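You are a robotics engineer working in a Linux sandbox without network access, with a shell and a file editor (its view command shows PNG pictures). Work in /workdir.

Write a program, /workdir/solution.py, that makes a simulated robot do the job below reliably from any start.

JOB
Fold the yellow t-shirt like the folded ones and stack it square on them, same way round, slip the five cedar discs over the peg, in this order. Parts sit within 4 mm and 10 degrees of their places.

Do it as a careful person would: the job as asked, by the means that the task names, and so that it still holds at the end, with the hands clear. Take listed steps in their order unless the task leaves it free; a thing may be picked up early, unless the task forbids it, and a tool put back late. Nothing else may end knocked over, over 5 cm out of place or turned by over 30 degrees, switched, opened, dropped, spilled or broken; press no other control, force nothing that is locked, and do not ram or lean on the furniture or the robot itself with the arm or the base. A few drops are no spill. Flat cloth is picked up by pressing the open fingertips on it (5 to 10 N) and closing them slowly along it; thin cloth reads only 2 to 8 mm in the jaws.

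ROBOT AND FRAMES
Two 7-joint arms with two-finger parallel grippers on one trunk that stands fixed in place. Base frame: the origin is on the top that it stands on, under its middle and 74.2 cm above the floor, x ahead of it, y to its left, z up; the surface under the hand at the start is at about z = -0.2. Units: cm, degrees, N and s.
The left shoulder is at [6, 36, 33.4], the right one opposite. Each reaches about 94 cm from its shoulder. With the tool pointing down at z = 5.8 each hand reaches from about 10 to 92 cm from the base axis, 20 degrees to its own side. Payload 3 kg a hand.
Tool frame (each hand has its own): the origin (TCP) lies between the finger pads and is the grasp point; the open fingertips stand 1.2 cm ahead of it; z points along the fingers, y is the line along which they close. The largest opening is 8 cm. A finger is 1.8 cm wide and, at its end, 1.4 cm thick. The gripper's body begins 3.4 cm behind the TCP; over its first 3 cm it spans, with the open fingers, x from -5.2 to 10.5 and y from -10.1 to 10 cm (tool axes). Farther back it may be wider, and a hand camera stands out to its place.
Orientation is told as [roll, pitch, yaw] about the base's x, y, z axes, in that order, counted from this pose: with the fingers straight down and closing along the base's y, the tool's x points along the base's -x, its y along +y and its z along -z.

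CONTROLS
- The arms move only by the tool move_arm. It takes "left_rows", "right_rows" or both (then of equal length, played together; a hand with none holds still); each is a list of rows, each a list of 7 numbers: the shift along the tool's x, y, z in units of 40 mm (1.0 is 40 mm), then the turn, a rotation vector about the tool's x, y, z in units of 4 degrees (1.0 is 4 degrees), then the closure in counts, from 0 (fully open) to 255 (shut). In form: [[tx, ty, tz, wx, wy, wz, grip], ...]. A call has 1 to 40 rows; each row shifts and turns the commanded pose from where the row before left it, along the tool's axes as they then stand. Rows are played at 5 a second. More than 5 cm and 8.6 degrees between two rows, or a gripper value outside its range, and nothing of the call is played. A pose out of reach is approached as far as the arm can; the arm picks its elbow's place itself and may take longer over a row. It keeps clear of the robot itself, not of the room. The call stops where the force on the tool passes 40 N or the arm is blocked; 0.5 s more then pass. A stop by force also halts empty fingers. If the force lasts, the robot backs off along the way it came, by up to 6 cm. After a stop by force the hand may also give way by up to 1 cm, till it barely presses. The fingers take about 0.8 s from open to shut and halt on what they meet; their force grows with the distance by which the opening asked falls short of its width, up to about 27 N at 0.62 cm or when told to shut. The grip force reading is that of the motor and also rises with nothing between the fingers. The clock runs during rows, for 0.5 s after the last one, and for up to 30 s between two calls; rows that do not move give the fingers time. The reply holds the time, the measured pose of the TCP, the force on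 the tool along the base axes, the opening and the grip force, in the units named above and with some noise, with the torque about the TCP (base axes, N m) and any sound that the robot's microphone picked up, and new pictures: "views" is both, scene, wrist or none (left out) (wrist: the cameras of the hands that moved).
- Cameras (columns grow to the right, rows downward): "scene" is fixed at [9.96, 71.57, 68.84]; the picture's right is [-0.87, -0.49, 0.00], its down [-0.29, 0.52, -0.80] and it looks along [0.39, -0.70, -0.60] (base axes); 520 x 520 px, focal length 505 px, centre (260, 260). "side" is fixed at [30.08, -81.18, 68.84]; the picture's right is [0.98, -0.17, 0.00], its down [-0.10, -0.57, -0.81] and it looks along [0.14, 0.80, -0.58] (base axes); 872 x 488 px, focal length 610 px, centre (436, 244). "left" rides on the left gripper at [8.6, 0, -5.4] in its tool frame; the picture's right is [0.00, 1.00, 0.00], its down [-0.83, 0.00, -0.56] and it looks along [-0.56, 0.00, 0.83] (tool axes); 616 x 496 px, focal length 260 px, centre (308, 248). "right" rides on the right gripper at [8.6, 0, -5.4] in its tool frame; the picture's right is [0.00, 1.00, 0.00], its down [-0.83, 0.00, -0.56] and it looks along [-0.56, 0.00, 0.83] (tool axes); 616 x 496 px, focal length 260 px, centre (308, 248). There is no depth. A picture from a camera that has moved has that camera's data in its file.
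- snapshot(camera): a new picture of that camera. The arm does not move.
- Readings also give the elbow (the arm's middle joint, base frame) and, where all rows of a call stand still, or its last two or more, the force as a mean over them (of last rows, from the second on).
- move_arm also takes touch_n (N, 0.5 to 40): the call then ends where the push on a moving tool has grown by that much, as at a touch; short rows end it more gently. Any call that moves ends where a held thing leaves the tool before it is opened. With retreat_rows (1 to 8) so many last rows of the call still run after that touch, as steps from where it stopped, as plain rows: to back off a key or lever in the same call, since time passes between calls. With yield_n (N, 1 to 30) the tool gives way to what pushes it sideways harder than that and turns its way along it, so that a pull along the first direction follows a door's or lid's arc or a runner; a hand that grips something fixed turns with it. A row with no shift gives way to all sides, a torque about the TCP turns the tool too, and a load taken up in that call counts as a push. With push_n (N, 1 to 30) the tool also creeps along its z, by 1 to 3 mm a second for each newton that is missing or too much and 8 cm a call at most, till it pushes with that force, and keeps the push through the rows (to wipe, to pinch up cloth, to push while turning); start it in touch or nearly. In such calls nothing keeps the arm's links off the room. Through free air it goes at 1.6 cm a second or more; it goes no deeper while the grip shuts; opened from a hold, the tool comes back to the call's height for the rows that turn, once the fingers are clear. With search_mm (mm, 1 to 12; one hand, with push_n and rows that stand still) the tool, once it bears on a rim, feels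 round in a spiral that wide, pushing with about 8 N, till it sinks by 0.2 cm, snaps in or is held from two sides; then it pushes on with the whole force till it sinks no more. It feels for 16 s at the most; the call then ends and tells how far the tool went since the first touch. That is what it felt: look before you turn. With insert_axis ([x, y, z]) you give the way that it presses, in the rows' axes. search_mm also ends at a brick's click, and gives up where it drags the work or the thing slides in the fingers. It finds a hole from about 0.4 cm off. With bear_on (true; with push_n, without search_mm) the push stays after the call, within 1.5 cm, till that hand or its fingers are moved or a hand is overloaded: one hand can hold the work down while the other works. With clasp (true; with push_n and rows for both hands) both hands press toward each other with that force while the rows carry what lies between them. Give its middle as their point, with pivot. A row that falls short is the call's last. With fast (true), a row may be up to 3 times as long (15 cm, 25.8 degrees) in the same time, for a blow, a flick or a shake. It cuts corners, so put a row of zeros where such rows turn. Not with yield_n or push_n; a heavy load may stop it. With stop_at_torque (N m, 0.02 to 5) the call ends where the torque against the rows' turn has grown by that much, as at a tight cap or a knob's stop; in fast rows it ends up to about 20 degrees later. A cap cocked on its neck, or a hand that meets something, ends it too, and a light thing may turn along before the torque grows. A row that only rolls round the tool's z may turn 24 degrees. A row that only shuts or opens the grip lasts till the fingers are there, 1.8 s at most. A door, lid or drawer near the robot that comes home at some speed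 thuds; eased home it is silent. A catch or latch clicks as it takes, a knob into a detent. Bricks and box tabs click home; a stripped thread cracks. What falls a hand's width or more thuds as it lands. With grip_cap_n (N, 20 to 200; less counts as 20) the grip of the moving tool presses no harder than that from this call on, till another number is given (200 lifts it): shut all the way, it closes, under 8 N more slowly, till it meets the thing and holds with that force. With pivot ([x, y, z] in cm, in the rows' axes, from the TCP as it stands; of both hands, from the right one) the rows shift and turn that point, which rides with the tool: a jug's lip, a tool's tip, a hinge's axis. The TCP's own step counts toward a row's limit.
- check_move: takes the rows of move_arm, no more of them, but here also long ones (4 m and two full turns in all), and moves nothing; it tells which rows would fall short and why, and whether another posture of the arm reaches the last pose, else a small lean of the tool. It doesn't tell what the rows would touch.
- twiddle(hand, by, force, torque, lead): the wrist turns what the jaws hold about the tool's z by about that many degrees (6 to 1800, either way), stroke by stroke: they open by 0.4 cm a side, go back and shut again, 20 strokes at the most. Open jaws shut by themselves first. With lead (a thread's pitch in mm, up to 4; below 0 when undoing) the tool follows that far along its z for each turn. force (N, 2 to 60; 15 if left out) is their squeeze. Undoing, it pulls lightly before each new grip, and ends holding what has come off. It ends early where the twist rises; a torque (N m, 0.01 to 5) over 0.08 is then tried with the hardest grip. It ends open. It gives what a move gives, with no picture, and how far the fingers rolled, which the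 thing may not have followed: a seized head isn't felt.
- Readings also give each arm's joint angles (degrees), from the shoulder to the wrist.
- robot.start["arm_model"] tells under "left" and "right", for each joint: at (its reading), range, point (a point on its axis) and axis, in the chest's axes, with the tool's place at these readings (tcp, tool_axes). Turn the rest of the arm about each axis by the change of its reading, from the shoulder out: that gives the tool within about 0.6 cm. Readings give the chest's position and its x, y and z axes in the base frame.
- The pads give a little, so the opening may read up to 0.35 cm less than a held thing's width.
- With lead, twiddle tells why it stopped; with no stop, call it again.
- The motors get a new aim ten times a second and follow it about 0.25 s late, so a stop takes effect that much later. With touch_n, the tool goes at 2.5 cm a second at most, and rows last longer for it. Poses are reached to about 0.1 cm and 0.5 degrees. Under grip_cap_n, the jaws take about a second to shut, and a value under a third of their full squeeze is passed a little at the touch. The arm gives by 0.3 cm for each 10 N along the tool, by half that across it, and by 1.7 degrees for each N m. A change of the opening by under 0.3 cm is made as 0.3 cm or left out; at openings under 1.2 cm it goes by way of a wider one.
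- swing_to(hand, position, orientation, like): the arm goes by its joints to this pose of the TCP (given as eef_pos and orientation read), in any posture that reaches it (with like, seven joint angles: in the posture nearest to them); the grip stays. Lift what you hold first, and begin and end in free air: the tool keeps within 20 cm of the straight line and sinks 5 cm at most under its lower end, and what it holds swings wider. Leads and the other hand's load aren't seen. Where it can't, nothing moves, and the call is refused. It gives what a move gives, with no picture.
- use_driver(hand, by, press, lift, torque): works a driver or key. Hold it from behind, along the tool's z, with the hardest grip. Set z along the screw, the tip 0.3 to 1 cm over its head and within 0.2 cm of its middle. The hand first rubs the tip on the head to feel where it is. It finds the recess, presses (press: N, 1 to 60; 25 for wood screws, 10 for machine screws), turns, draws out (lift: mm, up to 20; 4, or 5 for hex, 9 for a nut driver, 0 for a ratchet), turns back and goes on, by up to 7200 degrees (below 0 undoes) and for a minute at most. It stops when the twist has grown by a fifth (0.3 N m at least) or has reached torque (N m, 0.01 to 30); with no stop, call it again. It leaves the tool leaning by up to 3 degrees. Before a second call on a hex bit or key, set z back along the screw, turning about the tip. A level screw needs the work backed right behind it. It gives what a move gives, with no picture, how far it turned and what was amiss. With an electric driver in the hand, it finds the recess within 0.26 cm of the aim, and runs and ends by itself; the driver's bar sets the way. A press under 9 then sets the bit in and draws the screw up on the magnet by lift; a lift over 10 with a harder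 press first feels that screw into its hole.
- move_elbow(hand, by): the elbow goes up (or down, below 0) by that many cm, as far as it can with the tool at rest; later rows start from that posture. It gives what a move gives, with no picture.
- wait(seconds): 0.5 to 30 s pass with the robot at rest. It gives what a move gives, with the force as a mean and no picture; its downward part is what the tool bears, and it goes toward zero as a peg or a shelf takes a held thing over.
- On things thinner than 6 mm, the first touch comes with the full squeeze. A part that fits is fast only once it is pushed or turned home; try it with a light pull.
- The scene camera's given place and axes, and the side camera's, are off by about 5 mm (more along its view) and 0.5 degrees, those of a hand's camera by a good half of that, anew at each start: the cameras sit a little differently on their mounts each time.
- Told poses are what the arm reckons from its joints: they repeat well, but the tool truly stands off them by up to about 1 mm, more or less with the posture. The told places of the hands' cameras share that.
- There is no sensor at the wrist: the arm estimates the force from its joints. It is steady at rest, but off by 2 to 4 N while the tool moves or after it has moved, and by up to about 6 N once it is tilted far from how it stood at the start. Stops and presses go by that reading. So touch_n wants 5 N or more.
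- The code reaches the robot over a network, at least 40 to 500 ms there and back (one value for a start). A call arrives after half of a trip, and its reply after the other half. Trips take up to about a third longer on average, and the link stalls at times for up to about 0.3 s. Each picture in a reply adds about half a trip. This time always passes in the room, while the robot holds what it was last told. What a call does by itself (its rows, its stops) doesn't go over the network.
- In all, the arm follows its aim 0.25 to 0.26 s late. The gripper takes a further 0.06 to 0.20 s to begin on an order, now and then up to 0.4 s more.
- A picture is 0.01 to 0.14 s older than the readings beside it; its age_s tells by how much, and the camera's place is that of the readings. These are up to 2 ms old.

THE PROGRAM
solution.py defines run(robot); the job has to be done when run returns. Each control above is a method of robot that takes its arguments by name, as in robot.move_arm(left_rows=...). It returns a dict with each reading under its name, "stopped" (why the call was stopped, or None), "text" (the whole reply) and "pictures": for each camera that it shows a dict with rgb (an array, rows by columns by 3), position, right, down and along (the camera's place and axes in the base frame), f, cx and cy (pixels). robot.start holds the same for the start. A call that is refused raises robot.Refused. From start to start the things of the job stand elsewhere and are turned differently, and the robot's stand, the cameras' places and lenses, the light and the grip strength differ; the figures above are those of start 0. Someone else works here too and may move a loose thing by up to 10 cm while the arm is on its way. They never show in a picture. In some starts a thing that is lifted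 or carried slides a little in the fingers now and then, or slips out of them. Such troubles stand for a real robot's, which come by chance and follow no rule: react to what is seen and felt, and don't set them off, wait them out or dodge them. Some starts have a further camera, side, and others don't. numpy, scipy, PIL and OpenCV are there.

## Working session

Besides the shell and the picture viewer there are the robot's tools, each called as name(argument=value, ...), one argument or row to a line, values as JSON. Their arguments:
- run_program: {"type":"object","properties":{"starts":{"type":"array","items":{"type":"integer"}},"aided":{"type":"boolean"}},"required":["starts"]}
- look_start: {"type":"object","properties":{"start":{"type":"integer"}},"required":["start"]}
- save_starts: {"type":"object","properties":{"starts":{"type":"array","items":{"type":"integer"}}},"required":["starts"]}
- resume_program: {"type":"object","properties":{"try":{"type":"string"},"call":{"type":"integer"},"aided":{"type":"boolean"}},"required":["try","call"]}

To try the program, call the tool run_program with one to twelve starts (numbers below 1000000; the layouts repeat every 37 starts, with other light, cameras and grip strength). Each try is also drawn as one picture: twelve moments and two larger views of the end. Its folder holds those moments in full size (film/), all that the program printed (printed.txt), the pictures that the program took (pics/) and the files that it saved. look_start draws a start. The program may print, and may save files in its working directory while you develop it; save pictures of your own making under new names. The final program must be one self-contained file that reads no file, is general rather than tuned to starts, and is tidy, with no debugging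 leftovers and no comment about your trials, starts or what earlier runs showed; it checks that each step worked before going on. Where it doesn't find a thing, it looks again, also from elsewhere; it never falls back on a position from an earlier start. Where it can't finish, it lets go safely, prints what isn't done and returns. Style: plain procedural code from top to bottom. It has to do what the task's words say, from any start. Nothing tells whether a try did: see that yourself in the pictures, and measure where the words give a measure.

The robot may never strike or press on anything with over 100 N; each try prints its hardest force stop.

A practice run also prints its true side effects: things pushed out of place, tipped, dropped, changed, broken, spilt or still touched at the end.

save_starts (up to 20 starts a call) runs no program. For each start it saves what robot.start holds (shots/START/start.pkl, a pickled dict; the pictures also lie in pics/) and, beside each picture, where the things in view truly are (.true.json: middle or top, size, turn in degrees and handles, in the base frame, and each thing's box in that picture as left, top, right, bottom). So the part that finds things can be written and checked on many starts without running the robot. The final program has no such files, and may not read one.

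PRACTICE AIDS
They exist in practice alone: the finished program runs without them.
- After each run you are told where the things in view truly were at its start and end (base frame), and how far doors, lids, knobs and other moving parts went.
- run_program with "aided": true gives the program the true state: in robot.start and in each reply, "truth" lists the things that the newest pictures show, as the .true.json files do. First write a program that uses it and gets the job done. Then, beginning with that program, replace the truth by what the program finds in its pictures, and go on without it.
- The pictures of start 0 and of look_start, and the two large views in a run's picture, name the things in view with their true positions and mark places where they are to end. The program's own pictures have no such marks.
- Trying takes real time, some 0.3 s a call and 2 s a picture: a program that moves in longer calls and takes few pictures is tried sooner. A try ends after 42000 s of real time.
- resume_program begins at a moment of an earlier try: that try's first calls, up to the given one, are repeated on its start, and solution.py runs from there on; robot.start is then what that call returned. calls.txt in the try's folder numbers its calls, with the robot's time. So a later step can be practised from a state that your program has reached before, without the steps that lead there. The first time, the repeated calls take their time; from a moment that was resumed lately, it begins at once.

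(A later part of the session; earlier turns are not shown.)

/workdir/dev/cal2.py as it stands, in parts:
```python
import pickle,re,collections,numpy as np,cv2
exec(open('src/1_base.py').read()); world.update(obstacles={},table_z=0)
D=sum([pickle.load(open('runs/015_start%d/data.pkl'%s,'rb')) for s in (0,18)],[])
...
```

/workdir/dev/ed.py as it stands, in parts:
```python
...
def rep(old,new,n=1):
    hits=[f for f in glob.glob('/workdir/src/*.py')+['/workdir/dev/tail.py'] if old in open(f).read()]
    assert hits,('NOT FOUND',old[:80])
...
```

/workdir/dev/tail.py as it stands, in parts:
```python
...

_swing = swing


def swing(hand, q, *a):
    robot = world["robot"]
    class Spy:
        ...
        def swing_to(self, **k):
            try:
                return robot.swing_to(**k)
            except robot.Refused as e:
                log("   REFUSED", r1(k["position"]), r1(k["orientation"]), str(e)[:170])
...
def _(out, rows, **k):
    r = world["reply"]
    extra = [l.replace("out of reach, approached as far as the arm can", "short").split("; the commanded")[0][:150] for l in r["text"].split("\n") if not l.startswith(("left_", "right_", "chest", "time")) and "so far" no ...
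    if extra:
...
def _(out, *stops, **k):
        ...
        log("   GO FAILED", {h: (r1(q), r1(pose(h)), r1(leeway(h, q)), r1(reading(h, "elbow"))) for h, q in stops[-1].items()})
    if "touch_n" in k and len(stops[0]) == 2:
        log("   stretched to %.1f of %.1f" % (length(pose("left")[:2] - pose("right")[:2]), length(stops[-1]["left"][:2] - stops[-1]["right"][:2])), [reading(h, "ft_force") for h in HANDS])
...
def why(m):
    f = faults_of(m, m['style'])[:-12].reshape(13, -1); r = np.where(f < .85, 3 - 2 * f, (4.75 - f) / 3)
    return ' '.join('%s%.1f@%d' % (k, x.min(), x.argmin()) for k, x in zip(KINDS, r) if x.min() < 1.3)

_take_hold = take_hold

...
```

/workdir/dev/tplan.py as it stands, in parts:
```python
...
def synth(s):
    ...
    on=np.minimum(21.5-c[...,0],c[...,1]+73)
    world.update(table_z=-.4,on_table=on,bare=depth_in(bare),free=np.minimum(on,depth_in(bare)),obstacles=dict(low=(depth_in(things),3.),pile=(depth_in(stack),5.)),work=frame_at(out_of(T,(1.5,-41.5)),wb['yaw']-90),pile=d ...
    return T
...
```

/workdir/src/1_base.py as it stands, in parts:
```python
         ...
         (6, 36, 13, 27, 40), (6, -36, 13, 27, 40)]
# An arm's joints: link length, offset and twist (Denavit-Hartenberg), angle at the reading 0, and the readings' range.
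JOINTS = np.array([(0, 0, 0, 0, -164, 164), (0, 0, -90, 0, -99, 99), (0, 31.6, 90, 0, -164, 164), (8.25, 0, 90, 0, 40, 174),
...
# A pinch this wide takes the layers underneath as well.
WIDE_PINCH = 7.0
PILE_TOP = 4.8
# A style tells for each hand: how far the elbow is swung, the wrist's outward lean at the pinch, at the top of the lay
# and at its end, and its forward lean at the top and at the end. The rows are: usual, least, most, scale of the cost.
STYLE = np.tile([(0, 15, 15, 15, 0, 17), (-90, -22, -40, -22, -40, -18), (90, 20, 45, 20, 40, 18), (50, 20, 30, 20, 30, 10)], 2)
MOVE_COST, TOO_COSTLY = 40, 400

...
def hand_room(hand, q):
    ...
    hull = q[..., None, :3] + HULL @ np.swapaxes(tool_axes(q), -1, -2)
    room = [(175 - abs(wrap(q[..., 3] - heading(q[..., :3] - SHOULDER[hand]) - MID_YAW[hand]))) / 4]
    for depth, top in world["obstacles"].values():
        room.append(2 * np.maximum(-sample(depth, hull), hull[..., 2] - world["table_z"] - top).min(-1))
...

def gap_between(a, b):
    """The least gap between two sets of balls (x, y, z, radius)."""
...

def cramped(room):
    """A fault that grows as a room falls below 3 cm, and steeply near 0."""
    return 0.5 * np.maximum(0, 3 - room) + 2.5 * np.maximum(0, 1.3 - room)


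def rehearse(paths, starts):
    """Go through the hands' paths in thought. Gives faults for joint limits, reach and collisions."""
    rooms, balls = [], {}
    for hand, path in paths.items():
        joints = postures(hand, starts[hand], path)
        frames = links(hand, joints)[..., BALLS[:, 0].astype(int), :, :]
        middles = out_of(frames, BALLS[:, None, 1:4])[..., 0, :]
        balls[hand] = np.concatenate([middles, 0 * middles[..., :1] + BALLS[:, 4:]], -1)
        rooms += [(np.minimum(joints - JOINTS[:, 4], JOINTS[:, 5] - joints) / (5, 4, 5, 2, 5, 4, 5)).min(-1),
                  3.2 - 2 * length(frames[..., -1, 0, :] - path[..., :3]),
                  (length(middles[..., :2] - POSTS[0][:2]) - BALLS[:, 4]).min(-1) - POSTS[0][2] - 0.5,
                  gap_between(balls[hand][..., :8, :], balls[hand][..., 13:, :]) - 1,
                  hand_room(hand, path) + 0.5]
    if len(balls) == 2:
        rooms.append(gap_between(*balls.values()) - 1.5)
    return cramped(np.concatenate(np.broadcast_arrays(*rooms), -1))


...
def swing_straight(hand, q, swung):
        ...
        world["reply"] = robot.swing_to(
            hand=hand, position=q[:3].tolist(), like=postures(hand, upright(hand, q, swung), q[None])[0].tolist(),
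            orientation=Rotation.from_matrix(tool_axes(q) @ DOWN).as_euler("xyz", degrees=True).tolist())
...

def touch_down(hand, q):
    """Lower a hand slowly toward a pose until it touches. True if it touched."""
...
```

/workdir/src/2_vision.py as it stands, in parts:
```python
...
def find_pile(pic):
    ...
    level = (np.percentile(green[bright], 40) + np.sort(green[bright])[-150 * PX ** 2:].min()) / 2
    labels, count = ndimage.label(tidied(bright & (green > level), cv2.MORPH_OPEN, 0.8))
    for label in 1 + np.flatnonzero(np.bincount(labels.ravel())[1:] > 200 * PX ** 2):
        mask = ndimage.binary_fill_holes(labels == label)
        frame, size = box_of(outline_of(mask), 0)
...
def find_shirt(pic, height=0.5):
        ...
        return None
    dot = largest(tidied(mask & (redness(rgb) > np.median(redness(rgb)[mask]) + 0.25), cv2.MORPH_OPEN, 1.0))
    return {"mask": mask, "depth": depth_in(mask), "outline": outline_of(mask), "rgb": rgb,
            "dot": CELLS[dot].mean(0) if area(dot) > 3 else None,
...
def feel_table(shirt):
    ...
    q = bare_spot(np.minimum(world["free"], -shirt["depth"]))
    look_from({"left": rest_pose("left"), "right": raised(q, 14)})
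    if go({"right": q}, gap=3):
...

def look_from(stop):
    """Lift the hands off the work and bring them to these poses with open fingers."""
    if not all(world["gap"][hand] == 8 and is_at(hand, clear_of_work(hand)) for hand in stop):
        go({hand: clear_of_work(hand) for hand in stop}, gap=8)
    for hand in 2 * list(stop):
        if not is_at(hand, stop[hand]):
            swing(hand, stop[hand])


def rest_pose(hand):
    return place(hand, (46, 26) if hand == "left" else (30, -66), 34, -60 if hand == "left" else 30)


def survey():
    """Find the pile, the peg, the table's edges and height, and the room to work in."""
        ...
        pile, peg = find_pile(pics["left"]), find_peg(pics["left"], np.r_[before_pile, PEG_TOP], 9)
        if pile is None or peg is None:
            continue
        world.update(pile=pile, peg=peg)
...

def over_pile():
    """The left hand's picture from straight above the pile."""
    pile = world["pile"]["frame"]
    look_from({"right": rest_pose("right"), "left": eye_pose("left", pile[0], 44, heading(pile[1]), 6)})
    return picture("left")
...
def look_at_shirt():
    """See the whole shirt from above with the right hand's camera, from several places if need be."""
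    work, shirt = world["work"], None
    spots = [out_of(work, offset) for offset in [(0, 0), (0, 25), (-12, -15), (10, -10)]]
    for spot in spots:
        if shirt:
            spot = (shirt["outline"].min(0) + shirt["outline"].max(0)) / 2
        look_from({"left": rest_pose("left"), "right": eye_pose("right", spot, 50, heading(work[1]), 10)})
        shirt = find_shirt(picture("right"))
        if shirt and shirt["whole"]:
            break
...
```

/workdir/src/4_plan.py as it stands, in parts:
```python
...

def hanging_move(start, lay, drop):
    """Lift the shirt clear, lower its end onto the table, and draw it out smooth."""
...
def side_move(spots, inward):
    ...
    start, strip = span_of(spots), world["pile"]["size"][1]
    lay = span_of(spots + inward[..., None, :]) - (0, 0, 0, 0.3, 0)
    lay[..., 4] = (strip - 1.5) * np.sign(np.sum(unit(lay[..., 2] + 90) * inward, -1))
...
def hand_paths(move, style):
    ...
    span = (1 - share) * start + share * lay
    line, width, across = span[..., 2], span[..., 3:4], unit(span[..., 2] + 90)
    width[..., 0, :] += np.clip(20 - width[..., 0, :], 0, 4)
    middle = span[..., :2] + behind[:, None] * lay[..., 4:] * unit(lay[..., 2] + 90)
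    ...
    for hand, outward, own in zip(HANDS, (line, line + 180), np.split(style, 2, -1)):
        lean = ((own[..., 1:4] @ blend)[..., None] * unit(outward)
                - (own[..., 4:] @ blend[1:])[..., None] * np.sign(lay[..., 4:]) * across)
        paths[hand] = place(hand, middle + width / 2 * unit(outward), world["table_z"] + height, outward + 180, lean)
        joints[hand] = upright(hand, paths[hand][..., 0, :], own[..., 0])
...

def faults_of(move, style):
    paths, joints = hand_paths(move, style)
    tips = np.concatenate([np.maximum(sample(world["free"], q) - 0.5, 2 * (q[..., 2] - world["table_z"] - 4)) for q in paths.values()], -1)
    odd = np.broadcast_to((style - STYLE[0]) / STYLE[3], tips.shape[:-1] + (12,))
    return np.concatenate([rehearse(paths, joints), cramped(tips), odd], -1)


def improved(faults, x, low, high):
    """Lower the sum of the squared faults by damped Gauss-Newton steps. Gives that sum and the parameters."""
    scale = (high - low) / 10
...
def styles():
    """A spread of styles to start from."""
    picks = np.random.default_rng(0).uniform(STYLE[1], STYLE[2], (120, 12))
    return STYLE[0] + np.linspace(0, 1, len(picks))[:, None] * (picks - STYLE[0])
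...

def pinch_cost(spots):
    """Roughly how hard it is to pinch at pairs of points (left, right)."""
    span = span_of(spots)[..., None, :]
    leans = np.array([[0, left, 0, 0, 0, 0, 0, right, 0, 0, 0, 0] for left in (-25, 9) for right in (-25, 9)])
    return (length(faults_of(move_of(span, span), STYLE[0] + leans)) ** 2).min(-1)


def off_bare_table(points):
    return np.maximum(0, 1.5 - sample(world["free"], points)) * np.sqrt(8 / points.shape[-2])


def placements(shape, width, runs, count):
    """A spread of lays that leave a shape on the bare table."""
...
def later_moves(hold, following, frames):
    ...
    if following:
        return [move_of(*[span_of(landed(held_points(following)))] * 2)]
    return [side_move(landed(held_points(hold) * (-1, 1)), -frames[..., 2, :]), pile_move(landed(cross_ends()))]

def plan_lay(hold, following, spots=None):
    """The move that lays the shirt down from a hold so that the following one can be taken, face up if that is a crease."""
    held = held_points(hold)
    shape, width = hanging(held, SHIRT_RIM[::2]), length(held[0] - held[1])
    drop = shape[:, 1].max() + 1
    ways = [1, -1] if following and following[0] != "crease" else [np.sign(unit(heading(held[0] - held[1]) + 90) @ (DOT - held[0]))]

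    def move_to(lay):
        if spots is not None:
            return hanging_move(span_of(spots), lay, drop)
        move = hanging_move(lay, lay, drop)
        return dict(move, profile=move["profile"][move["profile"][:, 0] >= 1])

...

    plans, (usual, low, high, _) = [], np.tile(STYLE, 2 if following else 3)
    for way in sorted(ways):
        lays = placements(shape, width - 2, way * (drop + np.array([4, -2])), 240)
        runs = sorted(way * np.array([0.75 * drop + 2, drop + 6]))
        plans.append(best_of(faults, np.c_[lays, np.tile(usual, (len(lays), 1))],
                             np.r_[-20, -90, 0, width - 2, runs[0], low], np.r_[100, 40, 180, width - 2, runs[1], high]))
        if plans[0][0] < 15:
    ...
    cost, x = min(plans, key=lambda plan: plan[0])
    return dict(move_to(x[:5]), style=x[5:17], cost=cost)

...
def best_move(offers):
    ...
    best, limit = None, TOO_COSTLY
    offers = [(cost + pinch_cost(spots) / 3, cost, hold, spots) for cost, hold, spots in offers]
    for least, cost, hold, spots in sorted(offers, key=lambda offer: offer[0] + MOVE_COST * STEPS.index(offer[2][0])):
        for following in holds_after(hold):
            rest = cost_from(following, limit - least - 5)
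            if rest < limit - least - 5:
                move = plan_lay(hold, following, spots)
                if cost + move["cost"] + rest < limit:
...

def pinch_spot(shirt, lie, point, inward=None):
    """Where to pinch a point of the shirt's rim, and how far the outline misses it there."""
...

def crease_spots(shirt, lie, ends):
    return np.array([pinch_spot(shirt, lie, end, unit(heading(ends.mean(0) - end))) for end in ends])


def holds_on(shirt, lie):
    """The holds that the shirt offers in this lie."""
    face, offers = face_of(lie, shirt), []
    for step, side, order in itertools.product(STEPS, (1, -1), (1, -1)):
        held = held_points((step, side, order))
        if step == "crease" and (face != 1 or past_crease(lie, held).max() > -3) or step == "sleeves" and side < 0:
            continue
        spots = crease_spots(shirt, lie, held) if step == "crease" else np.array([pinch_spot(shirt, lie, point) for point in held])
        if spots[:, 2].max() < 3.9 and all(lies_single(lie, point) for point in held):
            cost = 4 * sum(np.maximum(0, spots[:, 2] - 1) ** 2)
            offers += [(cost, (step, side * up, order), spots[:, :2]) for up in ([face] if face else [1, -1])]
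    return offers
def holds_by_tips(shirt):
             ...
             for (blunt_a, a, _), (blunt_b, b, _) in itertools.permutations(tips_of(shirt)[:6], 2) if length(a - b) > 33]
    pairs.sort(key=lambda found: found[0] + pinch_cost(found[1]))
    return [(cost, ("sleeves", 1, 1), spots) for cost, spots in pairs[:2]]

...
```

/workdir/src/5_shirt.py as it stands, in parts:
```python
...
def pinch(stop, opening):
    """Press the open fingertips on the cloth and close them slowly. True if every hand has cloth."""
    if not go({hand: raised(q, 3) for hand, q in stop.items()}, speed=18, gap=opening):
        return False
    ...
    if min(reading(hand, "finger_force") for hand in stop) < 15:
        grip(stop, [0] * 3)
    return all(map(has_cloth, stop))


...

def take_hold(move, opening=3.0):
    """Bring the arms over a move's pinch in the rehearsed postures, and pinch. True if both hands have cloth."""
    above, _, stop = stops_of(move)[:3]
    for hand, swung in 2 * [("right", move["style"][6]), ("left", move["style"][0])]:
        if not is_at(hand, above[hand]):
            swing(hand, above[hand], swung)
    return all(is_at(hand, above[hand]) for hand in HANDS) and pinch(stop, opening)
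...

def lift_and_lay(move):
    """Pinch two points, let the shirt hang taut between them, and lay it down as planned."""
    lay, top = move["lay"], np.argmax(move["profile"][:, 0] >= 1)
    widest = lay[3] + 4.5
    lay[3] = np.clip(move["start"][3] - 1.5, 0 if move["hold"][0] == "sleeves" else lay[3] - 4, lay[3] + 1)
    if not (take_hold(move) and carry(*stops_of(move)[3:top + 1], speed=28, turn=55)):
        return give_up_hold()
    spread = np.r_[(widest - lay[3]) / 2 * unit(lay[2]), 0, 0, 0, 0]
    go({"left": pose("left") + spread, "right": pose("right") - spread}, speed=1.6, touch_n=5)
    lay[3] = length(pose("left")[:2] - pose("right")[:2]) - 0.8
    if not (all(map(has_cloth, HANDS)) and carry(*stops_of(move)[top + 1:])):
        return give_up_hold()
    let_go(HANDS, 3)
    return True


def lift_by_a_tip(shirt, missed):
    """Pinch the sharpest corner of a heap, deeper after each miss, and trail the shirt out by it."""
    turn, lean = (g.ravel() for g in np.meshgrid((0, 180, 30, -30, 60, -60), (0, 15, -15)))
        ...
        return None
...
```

View /workdir/view/out.jpg

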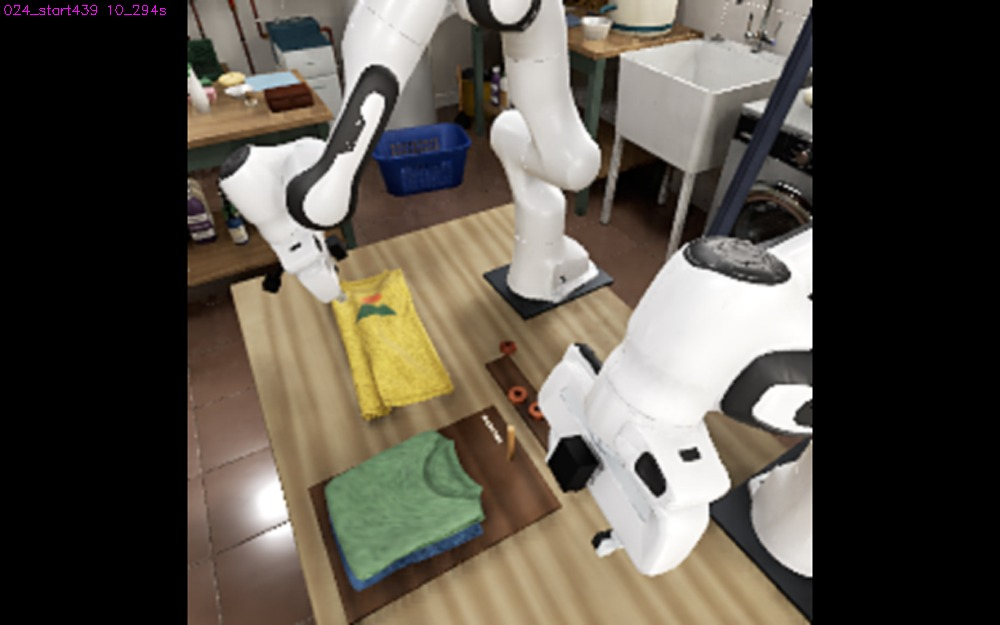

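```bash
cd /workdir && python3 - <<'EOF'
import sys; sys.path.insert(0,'dev')
from ed import *
rep('''def gap_between(a, b):''','''def balls_of(hand, joints):
    middles = out_of(links(hand, joints)[..., BALLS[:, 0].astype(int), :, :], BALLS[:, None, 1:4])[..., 0, :]
    return np.concatenate([middles, 0 * middles[..., :1] + BALLS[:, 4:]], -1)


def gap_between(a, b):''')
fn("cramped",'''
def cramped(room):
    """A fault that grows as a room falls below 3 cm, and steeply near 0."""
    return sum(slope * np.maximum(0, start - room) for start, slope in ((3, 0.5), (1.3, 2.5), (0.2, 6)))
''')
fn("rehearse",'''
def rehearse(paths, starts):
    """Go through the hands' paths in thought. Gives faults for joint limits, reach and collisions."""
    rooms, arms = [], []
    for hand, path in paths.items():
        joints = postures(hand, starts[hand], path)
        arms.append(balls_of(hand, joints))
        x, y, z, radius = np.moveaxis(arms[-1], -1, 0)
        rooms += [np.minimum((joints - JOINTS[:, 4]) / 5, (JOINTS[:, 5] - joints) / (5, 4, 5, 2, 5, 5, 5)).min(-1),
                  3.2 - 2 * length(arms[-1][..., -1, :3] + tool_axes(path)[..., 2] - path[..., :3]),
                  (np.hypot(x + POLE_LEAN * z, y) - radius - np.interp(z, (6, 14), (5, 3))).min(-1),
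                  gap_between(arms[-1][..., :8, :], arms[-1][..., 13:, :]) - 1,
                  hand_room(hand, path) + 0.5]
    if len(arms) == 2:
        rooms.append(gap_between(*arms) - 1.5)
    return cramped(np.concatenate(np.broadcast_arrays(*rooms), -1))
''')
rep('''# An arm's joints: link''','''POLE_LEAN = 0.08
# An arm's joints: link''')
rep('''def balls_of(hand''','''def posture_at(hand, q, swung):
    return postures(hand, upright(hand, q, swung), q[None])[0]


def balls_of(hand''')
rep("like=postures(hand, upright(hand, q, swung), q[None])[0].tolist()","like=posture_at(hand, q, swung).tolist()")
rep('''def touch_down(hand, q):''','''def bring(stop, swung=(0, 0)):
    """Lift the hands off the work and swing them to these poses, in the order that keeps the arms farthest apart."""
    if not all(is_at(hand, clear_of_work(hand)) for hand in stop):
        go({hand: clear_of_work(hand) for hand in stop})
    swung, order = dict(zip(HANDS, swung)), list(stop)
    if len(stop) == 2:
        left, right = (balls_of(hand, np.linspace(reading(hand, "joint angles"), posture_at(hand, stop[hand], swung[hand]), 16))
                       for hand in HANDS)
        left_first, right_first = (min(gap_between(left[1:], right[i]).min(), gap_between(right[1:], left[-1 - i]).min()) for i in (0, -1))
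        order = HANDS if left_first > right_first else HANDS[::-1]
    for way, hand in itertools.product((swing_straight, swing), order):
        if not is_at(hand, stop[hand]):
            way(hand, stop[hand], swung[hand])
    return all(is_at(hand, q) for hand, q in stop.items())


def touch_down(hand, q):''')
fn("look_from",'''
def look_from(stop):
    """Bring the hands to these poses and open the fingers out of the cameras' view."""
    bring(stop)
    if any(world["gap"][hand] < 8 for hand in stop):
        grip(stop, [8])


def view_from_above(hand, spot, height, tilt, aside=()):
    """A hand's picture from over a spot. It faces the table's far edge, unless the arm has more room otherwise."""
    poses = eye_pose(hand, spot, height, heading(world["work"][1]) + np.array([0, 30, -30, 60, -60, 90, -90, 130, 180]), tilt)
    look_from({hand: poses[np.argmax(np.minimum(leeway(hand, poses), 3))], **{other: rest_pose(other) for other in aside}})
    return picture(hand)
''')
fn("over_pile",'''
def over_pile():
    return view_from_above("left", world["pile"]["frame"][0], 44, 8, ["right"])
''')
rep('''        look_from({"left": rest_pose("left"), "right": eye_pose("right", spot, 50, heading(work[1]), 10)})
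        shirt = find_shirt(picture("right"))
''','''        shirt = find_shirt(view_from_above("right", spot, 50, 10, ["left"]))
''')
rep('''    work, shirt = world["work"], None
    spots = [out_of(work, offset) for offset in [(0, 0), (0, 25), (-12, -15), (10, -10)]]
    for spot in spots:
''','''    shirt = None
    for spot in out_of(world["work"], [(0, 0), (0, 25), (-12, -15), (10, -10)]):
''')
fn("view_of",'''
def view_of(spot):
    make_way_for("right")
    return view_from_above("right", spot, 38, 0)
''')
fn("take_hold",'''
def take_hold(move, opening=3.0):
    """Bring the arms over a move's pinch in the rehearsed postures, and pinch. True if both hands have cloth."""
    above, _, stop = stops_of(move)[:3]
    return bring(above, move["style"][::6]) and pinch(stop, opening)
''')
rep("np.clip(20 - width[..., 0, :], 0, 4)","np.clip(20 - width[..., 0, :], 0, 6)")
# pile: greenest blob first
rep('''    for label in 1 + np.flatnonzero(np.bincount(labels.ravel())[1:] > 200 * PX ** 2):
''','''    patches = 1 + np.flatnonzero(np.bincount(labels.ravel())[1:] > 200 * PX ** 2)
    for label in sorted(patches, key=lambda patch: -green[labels == patch].mean()):
''')
rep('''    labels, count = ndimage.label(tidied(bright & (green > level), cv2.MORPH_OPEN, 0.8))''','''    labels = ndimage.label(tidied(bright & (green > level), cv2.MORPH_OPEN, 0.8))[0]''')
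rep('''        if pile is None or peg is None:
            continue''','''        if pile is None or peg is None or length(pile["frame"][0] - ahead[0]) > 12:
            continue''')
# dot
rep('''    dot = largest(tidied(mask & (redness(rgb) > np.median(redness(rgb)[mask]) + 0.25), cv2.MORPH_OPEN, 1.0))
''','''    red = (redness(rgb) - np.median(redness(rgb)[mask])) * (mask & (rgb[..., 0] > 0.75 * np.median(rgb[..., 0][mask])))
    dot = largest(tidied(red > max(0.14, red.max() / 2), cv2.MORPH_OPEN, 1.2))
''')
# fingers on the bare table
fn("faults_of",'''
def faults_of(move, style):
    paths, joints = hand_paths(move, style)
    poses = np.concatenate(list(paths.values()), -2)
    fingers = [poses[..., :2] + 2.6 * unit(poses[..., 3] + turn) for turn in (90, -90)]
    footing = np.minimum(sample(world["bare"], fingers), sample(world["on_table"], fingers) + 1).min(0)
    odd = np.broadcast_to((style - STYLE[0]) / STYLE[3], footing.shape[:-1] + (12,))
    return np.concatenate([rehearse(paths, joints), cramped(np.maximum(footing, 3 * (poses[..., 2] - world["table_z"] - 2.5))), odd], -1)
''')
fn("off_bare_table",'''
def off_bare_table(points):
    room = np.minimum(sample(world["bare"], points), sample(world["on_table"], points) - 1)
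    return np.maximum(0, 1.5 - room) * np.sqrt(8 / points.shape[-2])
''')
# widths
fn("move_of",'''
def move_of(start, lay, *profile, slack=0.0):
    """A move pinches at one span and lays at another. Its profile has rows of (phase, share of the run, height).

    The phase is 0 at the pinch, 1 at the top of the lay and 2 at its end. Up to the top, the hands keep some slack."""
    rows = np.array([(0, 0, CLEAR_Z), (0, 0, PINCH_Z), *profile])
    ticks = np.arange(2 * len(rows) - 1) / 2
    return {"start": start, "lay": lay, "slack": slack,
            "profile": np.stack([np.interp(ticks, np.arange(len(rows)), column) for column in rows.T], 1)}
''')
fn("hanging_move",'''
def hanging_move(start, lay, drop, slack):
    """Lift the shirt clear, lower its end onto the table, and draw it out smooth."""
    return move_of(start, lay, *np.linspace((0, 0, 14), (1, 1, drop + 4), 3), (1.2, 0.92, 0.75 * drop),
                   (2, 0.12, LAY_Z + 3), (2, 0, LAY_Z), slack=slack)
''')
rep('''    line, width, across = span[..., 2], span[..., 3:4], unit(span[..., 2] + 90)
''','''    line, width, across = span[..., 2], span[..., 3:4] - move["slack"] * share * (phase[:, None] <= 1), unit(span[..., 2] + 90)
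''')
rep('''    shape, width = hanging(held, SHIRT_RIM[::2]), length(held[0] - held[1])
    drop = shape[:, 1].max() + 1
''','''    shape, flat = hanging(held, SHIRT_RIM[::2]), length(held[0] - held[1])
    pinched = flat + 2 * (hold[0] == "crease") if spots is None else length(spots[0] - spots[1])
    drop, width = shape[:, 1].max() + 1, max(flat, pinched) + STRETCH
    slack = min(width - pinched + 1, np.inf if hold[0] == "sleeves" else 7)
''')
rep('''            return hanging_move(span_of(spots), lay, drop)
        move = hanging_move(lay, lay, drop)''','''            return hanging_move(span_of(spots), lay, drop, slack)
        move = hanging_move(lay, lay, drop, slack)''')
rep("width - 2, ","width, ",3)
rep('''WIDE_PINCH = 7.0
''','''WIDE_PINCH = 7.0
# The knit is taut between two hands once it is drawn out by this much.
STRETCH = 1.7
''')
fn("lift_and_lay",'''
def lift_and_lay(move):
    """Pinch two points, let the shirt hang taut between them, and lay it down as planned."""
    lay, top = move["lay"], np.argmax(move["profile"][:, 0] > 1)
    if not (take_hold(move) and carry(*stops_of(move)[3:top], speed=28, turn=55)):
        return give_up_hold()
    spread = np.r_[(move["slack"] + 0.6) / 2 * unit(lay[2]), 0, 0, 0, 0]
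    go({"left": pose("left") + spread, "right": pose("right") - spread}, speed=1.6, touch_n=5)
    lay[3] = length(pose("left")[:2] - pose("right")[:2]) - 0.6
    if not (all(map(has_cloth, HANDS)) and carry(*stops_of(move)[top:])):
        return give_up_hold()
    let_go(HANDS, 3)
    return True
''')
rep("lay = span_of(spots + inward[..., None, :]) - (0, 0, 0, 0.3, 0)","lay = span_of(spots + inward[..., None, :]) + (0, 0, 0, STRETCH - 0.5, 0)")
# spots
fn("pinch_spot",'''
def pinch_spot(shirt, lie, point):
    """Where to pinch a corner of the shirt, with room for the fingers, and how far that is from where it should be."""
    ring = unit(np.arange(0, 360, 10))
    expected, within = on_table(lie, [point, point + unit(heading((in_shirt(point + 2.5 * ring) > 0) @ ring))])
    found = shirt["outline"][np.argmin(length(shirt["outline"] - (expected + 4 * (expected - within))))]
    spot = inside_corner(shirt, found)
    return np.r_[spot, max(length(found - expected), length(spot - found) - 1.5 - world["missed"])]
''')
fn("crease_spots",'''
def crease_spots(shirt, lie, ends):
    """Where to pinch the two ends of a crease, and how far that is from where they should be."""
    steps, spots = np.arange(-4, 8, 0.2), []
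    for end in ends:
        line = on_table(lie, end + steps[:, None] * unit(heading(ends.mean(0) - end)))
        first = np.argmax((sample(shirt["depth"], line) > 1.2 + world["missed"] / 2) & (sample(world["free"], line) > 2.4))
        spots.append(np.r_[line[first], abs(steps[first])])
    return np.array(spots)
''')
rep('''def tips_of(shirt):''','''def inside_corner(shirt, corner):
    """The spot to pinch for a corner of the outline: on the bare table, and deeper after each miss."""
    aim = corner + (1.5 + world["missed"]) * inward_from(shirt, corner)
    off = length(CELLS - aim) + 5 * np.maximum(0, 2.8 - world["free"]) + 20 * (shirt["depth"] < 0.7)
    return CELLS[np.unravel_index(np.argmin(off), off.shape)]


def tips_of(shirt):''')
rep('''    tips = [(blunt[i], outline[i], inward_from(shirt, outline[i])) for i in corners[np.argsort(blunt[corners])]]
    return [(b, point + 1.4 * inward, inward) for b, point, inward in tips if sample(world["free"], point + 1.4 * inward) > 1.5]''','''    spots = [inside_corner(shirt, outline[i]) for i in corners]
    return sorted([(blunt[i] + length(spot - outline[i]) / 50, spot, inward_from(shirt, outline[i])) for i, spot in zip(corners, spots)],
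                  key=lambda tip: tip[0])''')
rep('''def lift_by_a_tip(shirt, missed):
    """Pinch the sharpest corner of a heap, deeper after each miss, and trail''','''def lift_by_a_tip(shirt):
    """Pinch the sharpest corner of a heap and trail''')
rep("point + missed * inward, world","point, world")
rep("    done, missed = [], 0\n","    done = []\n")
rep("            missed = 0 if lift_by_a_tip(shirt, missed) else missed + 1\n","            lift_by_a_tip(shirt)\n")
rep('''        grip(stop, [0] * 3)
    return all(map(has_cloth, stop))''','''        grip(stop, [0] * 3)
    world["missed"] = 0 if all(map(has_cloth, stop)) else world["missed"] % 3 + 1
    return not world["missed"]''')
rep('''    if not go({hand: raised(q, 3) for hand, q in stop.items()}, speed=18, gap=opening):''','''    opening = min(opening + world["missed"] / 2, WIDE_PINCH)
    if not go({hand: raised(q, 3) for hand, q in stop.items()}, speed=18, gap=opening):''')
rep("lay_costs={}, moves_left=30)","lay_costs={},\n                 moves_left=30, missed=0)")
rep('''        if spots[:, 2].max() < 3.9 and all(lies_single(lie, point) for point in held):
            cost = 4 * sum(np.maximum(0, spots[:, 2] - 1) ** 2)
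            offers += [(cost, (step, side * up, order), spots[:, :2]) for up in ([face] if face else [1, -1])]''','''        misses = spots[:, 2] / np.where(abs(held[:, 0]) == SLEEVE[0], 2.2, 1)
        if misses.max() < 3.9 and all(lies_single(lie, point) for point in held):
            cost = 4 * sum(np.maximum(0, misses - 1) ** 2)
            offers += [(cost + 20 * (up > face), (step, side * up, order), spots[:, :2]) for up in ([face] if face else [1, -1])]''')
# dev
rep('''                return robot.swing_to(**k)
''','''                r = robot.swing_to(**k)
                d = np.array(r[hand + "_joint angles"]) - k["like"]
                extra = remarks(r)
                if abs(d).max() > 6 or r["stopped"] or "leant" in r["text"]:
                    log("   swung", hand[0], d.round().astype(int).tolist(), r["stopped"] or "", extra if r["stopped"] or "leant" in r["text"] else "")
                return r
''')
rep("_swing = swing\n","_swing = swing_straight\n")
rep("def swing(hand, q, *a):","def swing_straight(hand, q, *a):")
s=open('dev/tail.py').read()
i=s.index('    extra = [l.replace'); j=s.index('\n',i)
body=s[i:j].replace('extra = ','return ')
s=s[:i]+'    extra = remarks(r)'+s[j:]+'\n\ndef remarks(r):\n'+body+'\n'
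s=s.replace('if "touch_n" in k and len(stops[0]) == 2:','if k.get("touch_n") == 5:')
open('dev/tail.py','w').write(s)
EOF
sed -i 's/lay_costs={})/lay_costs={},missed=0)/' dev/tplan.py
cat > dev/treplay.py <<'EOF'
# plan again on saved looks: treplay.py run start n n ...
exec(open('/workdir/dev/tchain.py').read().split("\nif __name__")[0])
for a in sys.argv[2:]:
    s,ns=a.split(':'); d='/workdir/runs/%s_start%s'%(sys.argv[1],s); world.update(pickle.load(open(d+'/world.pkl','rb'))); world['missed']=0
    for n in ns.split(','):
        t=time.time(); shirt=find_shirt(pickle.load(open(d+'/o%02d.pkl'%int(n),'rb'))[0]); e,lie=fit_shirt(shirt)
        offers=holds_on(shirt,lie) if e<.75 else holds_by_tips(shirt); m=best_move(offers)
        print(s,n,'e%.2f'%e,lie is not None and face_of(lie,shirt),len(offers),m and '%s c%d (%d>%d) r%d %s'%(m['hold'],m['cost'],m['start'][2],m['lay'][2],m['lay'][4],why(m)),'%.0fs'%(time.time()-t),flush=True)
EOF
(timeout 560 python3 dev/treplay.py 024 424:5,6,7,8,10 416:4,6,9,10 431:3,4 436:3,4,10 > /tmp/a.txt 2>&1 &  timeout 560 python3 dev/treplay.py 024 413:4,5,9 435:4,6,7 420:6,10 > /tmp/b.txt 2>&1; wait); cat /tmp/a.txt /tmp/b.txt
```

```text
424 5 e0.24 -1 6 ('edge', -1, 1) c0 (64>125) r-41  2s
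424 6 e0.31 1 10 ('crease', -1, 1) c1 (132>103) r-37  2s
424 7 e0.27 -1 4 ('edge', -1, 1) c0 (134>126) r-41  1s
424 8 e0.34 1 6 ('crease', 1, 1) c0 (122>122) r36  2s
424 10 e0.23 1 6 ('edge', 1, 1) c2 (53>119) r38  2s
416 4 e0.22 0 12 ('sleeves', -1, -1) c10 (93>90) r-33 arms0.7@2 29s
416 6 e0.18 -1 6 ('sleeves', -1, 1) c4 (118>93) r-31  15s
416 9 e0.13 0 12 ('sleeves', -1, -1) c0 (87>87) r-33  19s
416 10 e0.28 0 12 ('sleeves', -1, -1) c3 (89>90) r-31  1s
431 3 e1.28 0 2 ('sleeves', 1, 1) c1 (79>92) r-32  35s
431 4 e1.22 1 2 ('sleeves', 1, 1) c1 (86>91) r-32  5s
436 3 einf False 2 ('sleeves', 1, 1) c1 (103>130) r-33  40s
436 4 e0.30 0 4 ('edge', 1, -1) c4 (131>141) r-39  8s
436 10 e0.37 1 8 ('edge', 1, -1) c5 (90>149) r-39  4s
413 4 e0.22 0 12 ('diagonal', -1, -1) c3 (57>86) r-32  17s
413 5 e0.45 1 6 ('sleeves', 1, 1) c0 (62>89) r-32  29s
413 9 e0.33 0 12 ('diagonal', -1, -1) c1 (58>87) r-32  1s
435 4 e0.20 0 12 ('sleeves', -1, -1) c0 (90>89) r-32  33s
435 6 e0.29 0 12 ('sleeves', -1, 1) c1 (119>91) r-31  20s
435 7 e0.44 0 12 None 5s
420 6 e0.29 1 10 ('crease', 1, 1) c10 (92>96) r34 Rtip0.9@14 7s
420 10 e0.35 1 2 ('crease', 1, 1) c14 (121>97) r33 Rtip0.9@14 4s
```

```bash
cd /workdir && cat > dev/toffers.py <<'EOF'
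exec(open('/workdir/dev/tchain.py').read().split("\nif __name__")[0])
N=lambda h:h and '%s%+d%s'%(h[0][:4],h[1],'LR'[h[2]<0])
for a in sys.argv[2:]:
    s,ns=a.split(':'); d='/workdir/runs/%s_start%s'%(sys.argv[1],s); world.update(pickle.load(open(d+'/world.pkl','rb'))); world['missed']=0
    for n in ns.split(','):
        shirt=find_shirt(pickle.load(open(d+'/o%02d.pkl'%int(n),'rb'))[0]); e,lie=fit_shirt(shirt); seen=set(); print(s,n)
        for c,h,sp in holds_on(shirt,lie):
            k=tuple(sp.ravel())
            if k in seen or pinch_cost(sp)>20000: continue
            seen.add(k); m=with_style(move_of(span_of(sp),span_of(sp))); print('   ',N(h),'miss %d'%c,sp.round().astype(int).tolist(),'pinch %d %d'%(pinch_cost(sp),m['cost']),why(m),'rest %d'%cost_from(h,400),flush=True)
    print(' '.join('%s>%s:%d'%(N(a),N(b),min(c,999)) for (a,b),c in world['lay_costs'].items() if c<100))
EOF
(timeout 560 python3 dev/toffers.py 024 416:4,6,9 > /tmp/a.txt 2>&1 &  timeout 560 python3 dev/toffers.py 024 435:4,7 > /tmp/b.txt 2>&1; wait); cat /tmp/a.txt /tmp/b.txt
```

```text
416 4
    diag+1R miss 20 [[47, -37], [23, -70]] pinch 3542 3849 Llim-13.4@1 Lreach-11.7@2 rest 157
    diag-1L miss 20 [[20, -25], [45, -66]] pinch 1154 830 Lhand0.2@2 arms-7.2@2 rest 246
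    slee+1R miss 20 [[20, -25], [23, -70]] pinch 2 6 arms0.7@2 rest 200
416 6
    diag-1L miss 0 [[27, -25], [19, -72]] pinch 0 0  rest 246
    slee-1L miss 0 [[27, -25], [47, -61]] pinch 0 0  rest 200
416 9
    diag+1R miss 32 [[50, -34], [21, -70]] pinch 2647 1904 Llim-8.7@1 Lreach-1.2@2 rest 157
    diag-1L miss 23 [[24, -23], [47, -63]] pinch 1 1  rest 246
    slee+1R miss 20 [[24, -23], [21, -70]] pinch 20 0  rest 200
crea-1R>None:21 edge+1R>crea-1R:14 diag+1R>edge+1R:1 edge-1L>crea+1L:6 diag-1L>edge-1L:11 edge-1R>crea-1R:18 slee+1R>diag+1R:3 slee-1L>diag-1L:1 diag-1R>edge-1R:1 slee-1L>diag-1R:69 slee-1L>diag+1R:3
435 4
    diag+1R miss 22 [[52, -32], [24, -63]] pinch 966 849 Llim-7.2@2 rest 141
    diag-1L miss 20 [[24, -19], [47, -60]] pinch 2 0  rest 221
    slee+1R miss 22 [[24, -19], [24, -63]] pinch 1 0  rest 182
435 7
    diag+1R miss 20 [[50, -34], [21, -72]] pinch 705 1441 Llim-9.1@2 rest 141
    diag-1L miss 29 [[19, -30], [47, -62]] pinch 3884 2544 arms-11.9@2 rest 221
    slee+1R miss 25 [[19, -30], [21, -72]] pinch 1801 2182 arms-11.1@2 rest 182
crea-1R>None:17 edge+1R>crea-1R:2 crea+1L>None:87 diag+1R>edge+1R:1 edge-1L>crea+1L:2 diag-1L>edge-1L:10 edge-1R>crea-1R:15 slee+1R>diag+1R:1
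```

```bash
cd /workdir && python3 - <<'EOF'
import sys; sys.path.insert(0,'dev')
from ed import *
s=open('src/1_base.py').read()
i=s.index('# A style tells'); j=s.index('MOVE_COST, TOO')
s=s[:i]+'''# A style tells for each hand: how far the elbow is swung; the wrist's outward lean at the pinch, at the top of the lay and
# at its end; its forward lean at the top and at the end; its twist at the pinch, and how that changes on the way up.
# The rows are: usual, least, most, and the scale of the cost.
STYLE = np.tile([(0, 15, 15, 15, 0, 17, 0, 0), (-90, -22, -40, -22, -40, -18, -85, -60),
                 (90, 20, 45, 20, 40, 18, 85, 60), (50, 20, 30, 20, 30, 10, 40, 30)], 2)
'''+s[j:]
open('src/1_base.py','w').write(s)
fn("move_of",'''
def move_of(start, lay, *profile, slack=0.0, twist=0.0):
    """A move pinches at one span and lays at another. Its profile has rows of (phase, share of the run, height).

    The phase is 0 at the pinch, 1 at the top of the lay and 2 at its end. Up to the top, the hands keep some slack.
    twist is the share of a style's twist that the hands may take."""
    rows = np.array([(0, 0, CLEAR_Z), (0, 0, PINCH_Z), *profile])
    ticks = np.arange(2 * len(rows) - 1) / 2
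    return {"start": start, "lay": lay, "slack": slack, "twist": twist,
            "profile": np.stack([np.interp(ticks, np.arange(len(rows)), column) for column in rows.T], 1)}
''')
rep("def hanging_move(start, lay, drop, slack):","def hanging_move(start, lay, drop, **options):")
rep("(2, 0, LAY_Z), slack=slack)","(2, 0, LAY_Z), **options)")
rep('''        if spots is not None:
            return hanging_move(span_of(spots), lay, drop, slack)
        move = hanging_move(lay, lay, drop, slack)
        return dict(move, profile=move["profile"][move["profile"][:, 0] >= 1])''','''        move = hanging_move(lay if spots is None else span_of(spots), lay, drop, slack=slack, twist=hold[0] != "crease")
        return dict(move, profile=move["profile"][move["profile"][:, 0] >= (spots is None)])''')
rep('''        lean = ((own[..., 1:4] @ blend)[..., None] * unit(outward)
                - (own[..., 4:] @ blend[1:])[..., None] * np.sign(lay[..., 4:]) * across)
        paths[hand] = place(hand, middle + width / 2 * unit(outward), world["table_z"] + height, outward + 180, lean)''','''        camera = outward + move["twist"] * (own[..., 6:7] + own[..., 7:] * share[:, 0])
        lean = ((own[..., 1:4] @ blend)[..., None] * unit(camera)
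                - (own[..., 4:6] @ blend[1:])[..., None] * np.sign(lay[..., 4:]) * across)
        paths[hand] = place(hand, middle + width / 2 * unit(outward), world["table_z"] + height, camera + 180, lean)''')
rep("footing.shape[:-1] + (12,))","footing.shape[:-1] + STYLE[0].shape)")
rep("(120, 12))","(120, STYLE.shape[1]))")
rep('''style=x[5:17]''','''style=x[5:5 + STYLE.shape[1]]''')
rep('''move["style"][::6]''','''move["style"].reshape(2, -1)[:, 0]''')
rep('''[move_of(*[span_of(landed(held_points(following)))] * 2)]''','''[move_of(*[span_of(landed(held_points(following)))] * 2, twist=0.3 * (following[0] != "crease"))]''')
fn("pinch_cost",'''
def pinch_cost(spots):
    """Roughly how hard it is to pinch at pairs of points (left, right)."""
    span = span_of(spots)[..., None, :]
    leans = np.kron(list(itertools.product((-25, 0), repeat=2)), np.eye(STYLE.shape[1] // 2)[1])
    return (length(faults_of(move_of(span, span), STYLE[0] + leans)) ** 2).min(-1)


def plan_pinch(hold, spots):
    return with_style(move_of(span_of(spots), span_of(spots), twist=hold[0] != "crease"))
''')
rep('''    offers = [(cost + pinch_cost(spots) / 3, cost, hold, spots) for cost, hold, spots in offers]
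    for least, cost, hold, spots in sorted(offers, key=lambda offer: offer[0] + MOVE_COST * STEPS.index(offer[2][0])):
        for following in holds_after(hold):
            rest = cost_from(following, limit - least - 5)
            if rest < limit - least - 5:
                move = plan_lay(hold, following, spots)''','''    offers = [(cost, hold, plan_pinch(hold, spots)) for cost, hold, spots in offers]
    for cost, hold, pinch in sorted(offers, key=lambda offer: offer[0] + MOVE_COST * STEPS.index(offer[1][0]) + offer[2]["cost"]):
        for following in holds_after(hold):
            left = limit - cost - pinch["cost"] - 5
            rest = cost_from(following, left)
            if rest < left:
                move = plan_lay(hold, following, pinch)''')
rep("def plan_lay(hold, following, spots=None):","def plan_lay(hold, following, begun=None):")
rep('''if that is a crease."""
    held = held_points(hold)''','''if that is a crease.

    begun is the planned pinch. Without it, only the way down from the top is judged."""
    held = held_points(hold)''')
rep('''if spots is None else length(spots[0] - spots[1])''','''if begun is None else begun["start"][3]''')
rep('''lay if spots is None else span_of(spots)''','''lay if begun is None else begun["start"]''')
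rep('''>= (spots is None)''','''>= (begun is None)''')
rep('''        plans.append(best_of(faults, np.c_[lays, np.tile(usual, (len(lays), 1))],
                             np.r_''','''        guesses = np.c_[lays, np.tile(usual, (len(lays), 1))]
        if begun is not None:
            guesses[:, own] = begun["style"]
        plans.append(best_of(faults, guesses, np.r_''')
rep('''style=x[5:5 + STYLE.shape[1]]''','''style=x[own]''')
rep('''    plans, (usual, low, high, _) = [], np.tile''','''    plans, own, (usual, low, high, _) = [], slice(5, 5 + STYLE.shape[1]), np.tile''')
rep("for cost, hold, pinch in sorted","for cost, hold, begun in sorted")
rep('pinch["cost"]','begun["cost"]')
rep("plan_lay(hold, following, pinch)","plan_lay(hold, following, begun)")
rep('''    pairs.sort(key=lambda found: found[0] + pinch_cost(found[1]))
    return [(cost, ("sleeves", 1, 1), spots) for cost, spots in pairs[:2]]''','''    return [(cost, ("sleeves", 1, 1), spots) for cost, spots in sorted(pairs, key=lambda found: found[0])[:6]]''')
rep('''SHOULDER[hand]) - MID_YAW[hand]))) / 4]
''','''SHOULDER[hand]) - MID_YAW[hand]))) / 4,
            2 + 3 * (hull[..., 2].min(-1) - world["table_z"] - 0.6)]
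''')
EOF
sed -i 's/\[:-12\]/[:-16]/' dev/tail.py dev/tchain.py dev/tcross.py
(timeout 570 python3 dev/treplay.py 024 424:5,6 416:4,6,9,10 431:3 436:3,4,10 > /tmp/a.txt 2>&1 &  timeout 570 python3 dev/treplay.py 024 413:4,5,9 435:4,6,7 420:6,10 > /tmp/b.txt 2>&1; wait); cat /tmp/a.txt /tmp/b.txt
```

```text
424 5 e0.24 -1 6 ('edge', -1, 1) c0 (64>121) r-41  3s
424 6 e0.31 1 10 ('crease', -1, 1) c1 (132>103) r-37  4s
416 4 e0.22 0 12 ('diagonal', -1, -1) c5 (52>102) r-31  50s
416 6 e0.18 -1 6 ('sleeves', -1, 1) c3 (118>89) r-32  11s
416 9 e0.13 0 12 ('diagonal', -1, -1) c4 (50>98) r-32  10s
416 10 e0.28 0 12 ('diagonal', -1, -1) c6 (51>101) r-31  8s
431 3 e1.28 0 6 ('sleeves', 1, 1) c1 (79>90) r-31  35s
436 3 einf False 6 ('sleeves', 1, 1) c1 (111>128) r-32  29s
436 4 e0.30 0 4 ('edge', 1, -1) c5 (131>153) r-39  6s
436 10 e0.37 1 8 ('edge', 1, -1) c6 (90>139) r-37  6s
413 4 e0.22 0 12 ('diagonal', -1, -1) c2 (57>95) r-31  18s
413 5 e0.45 1 6 ('edge', -1, -1) c13 (145>85) r35  4s
413 9 e0.33 0 12 ('diagonal', -1, -1) c1 (58>88) r-32  3s
435 4 e0.20 0 12 ('diagonal', -1, -1) c1 (48>101) r-33  33s
435 6 e0.29 0 12 ('sleeves', -1, 1) c0 (119>89) r-32  26s
435 7 e0.44 0 12 ('diagonal', -1, -1) c1 (52>100) r-32  3s
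420 6 e0.29 1 10 ('crease', 1, 1) c10 (92>96) r34 Rtip0.9@14 9s
420 10 e0.35 1 2 ('crease', 1, 1) c13 (121>101) r35 Rtip0.9@14 4s
```

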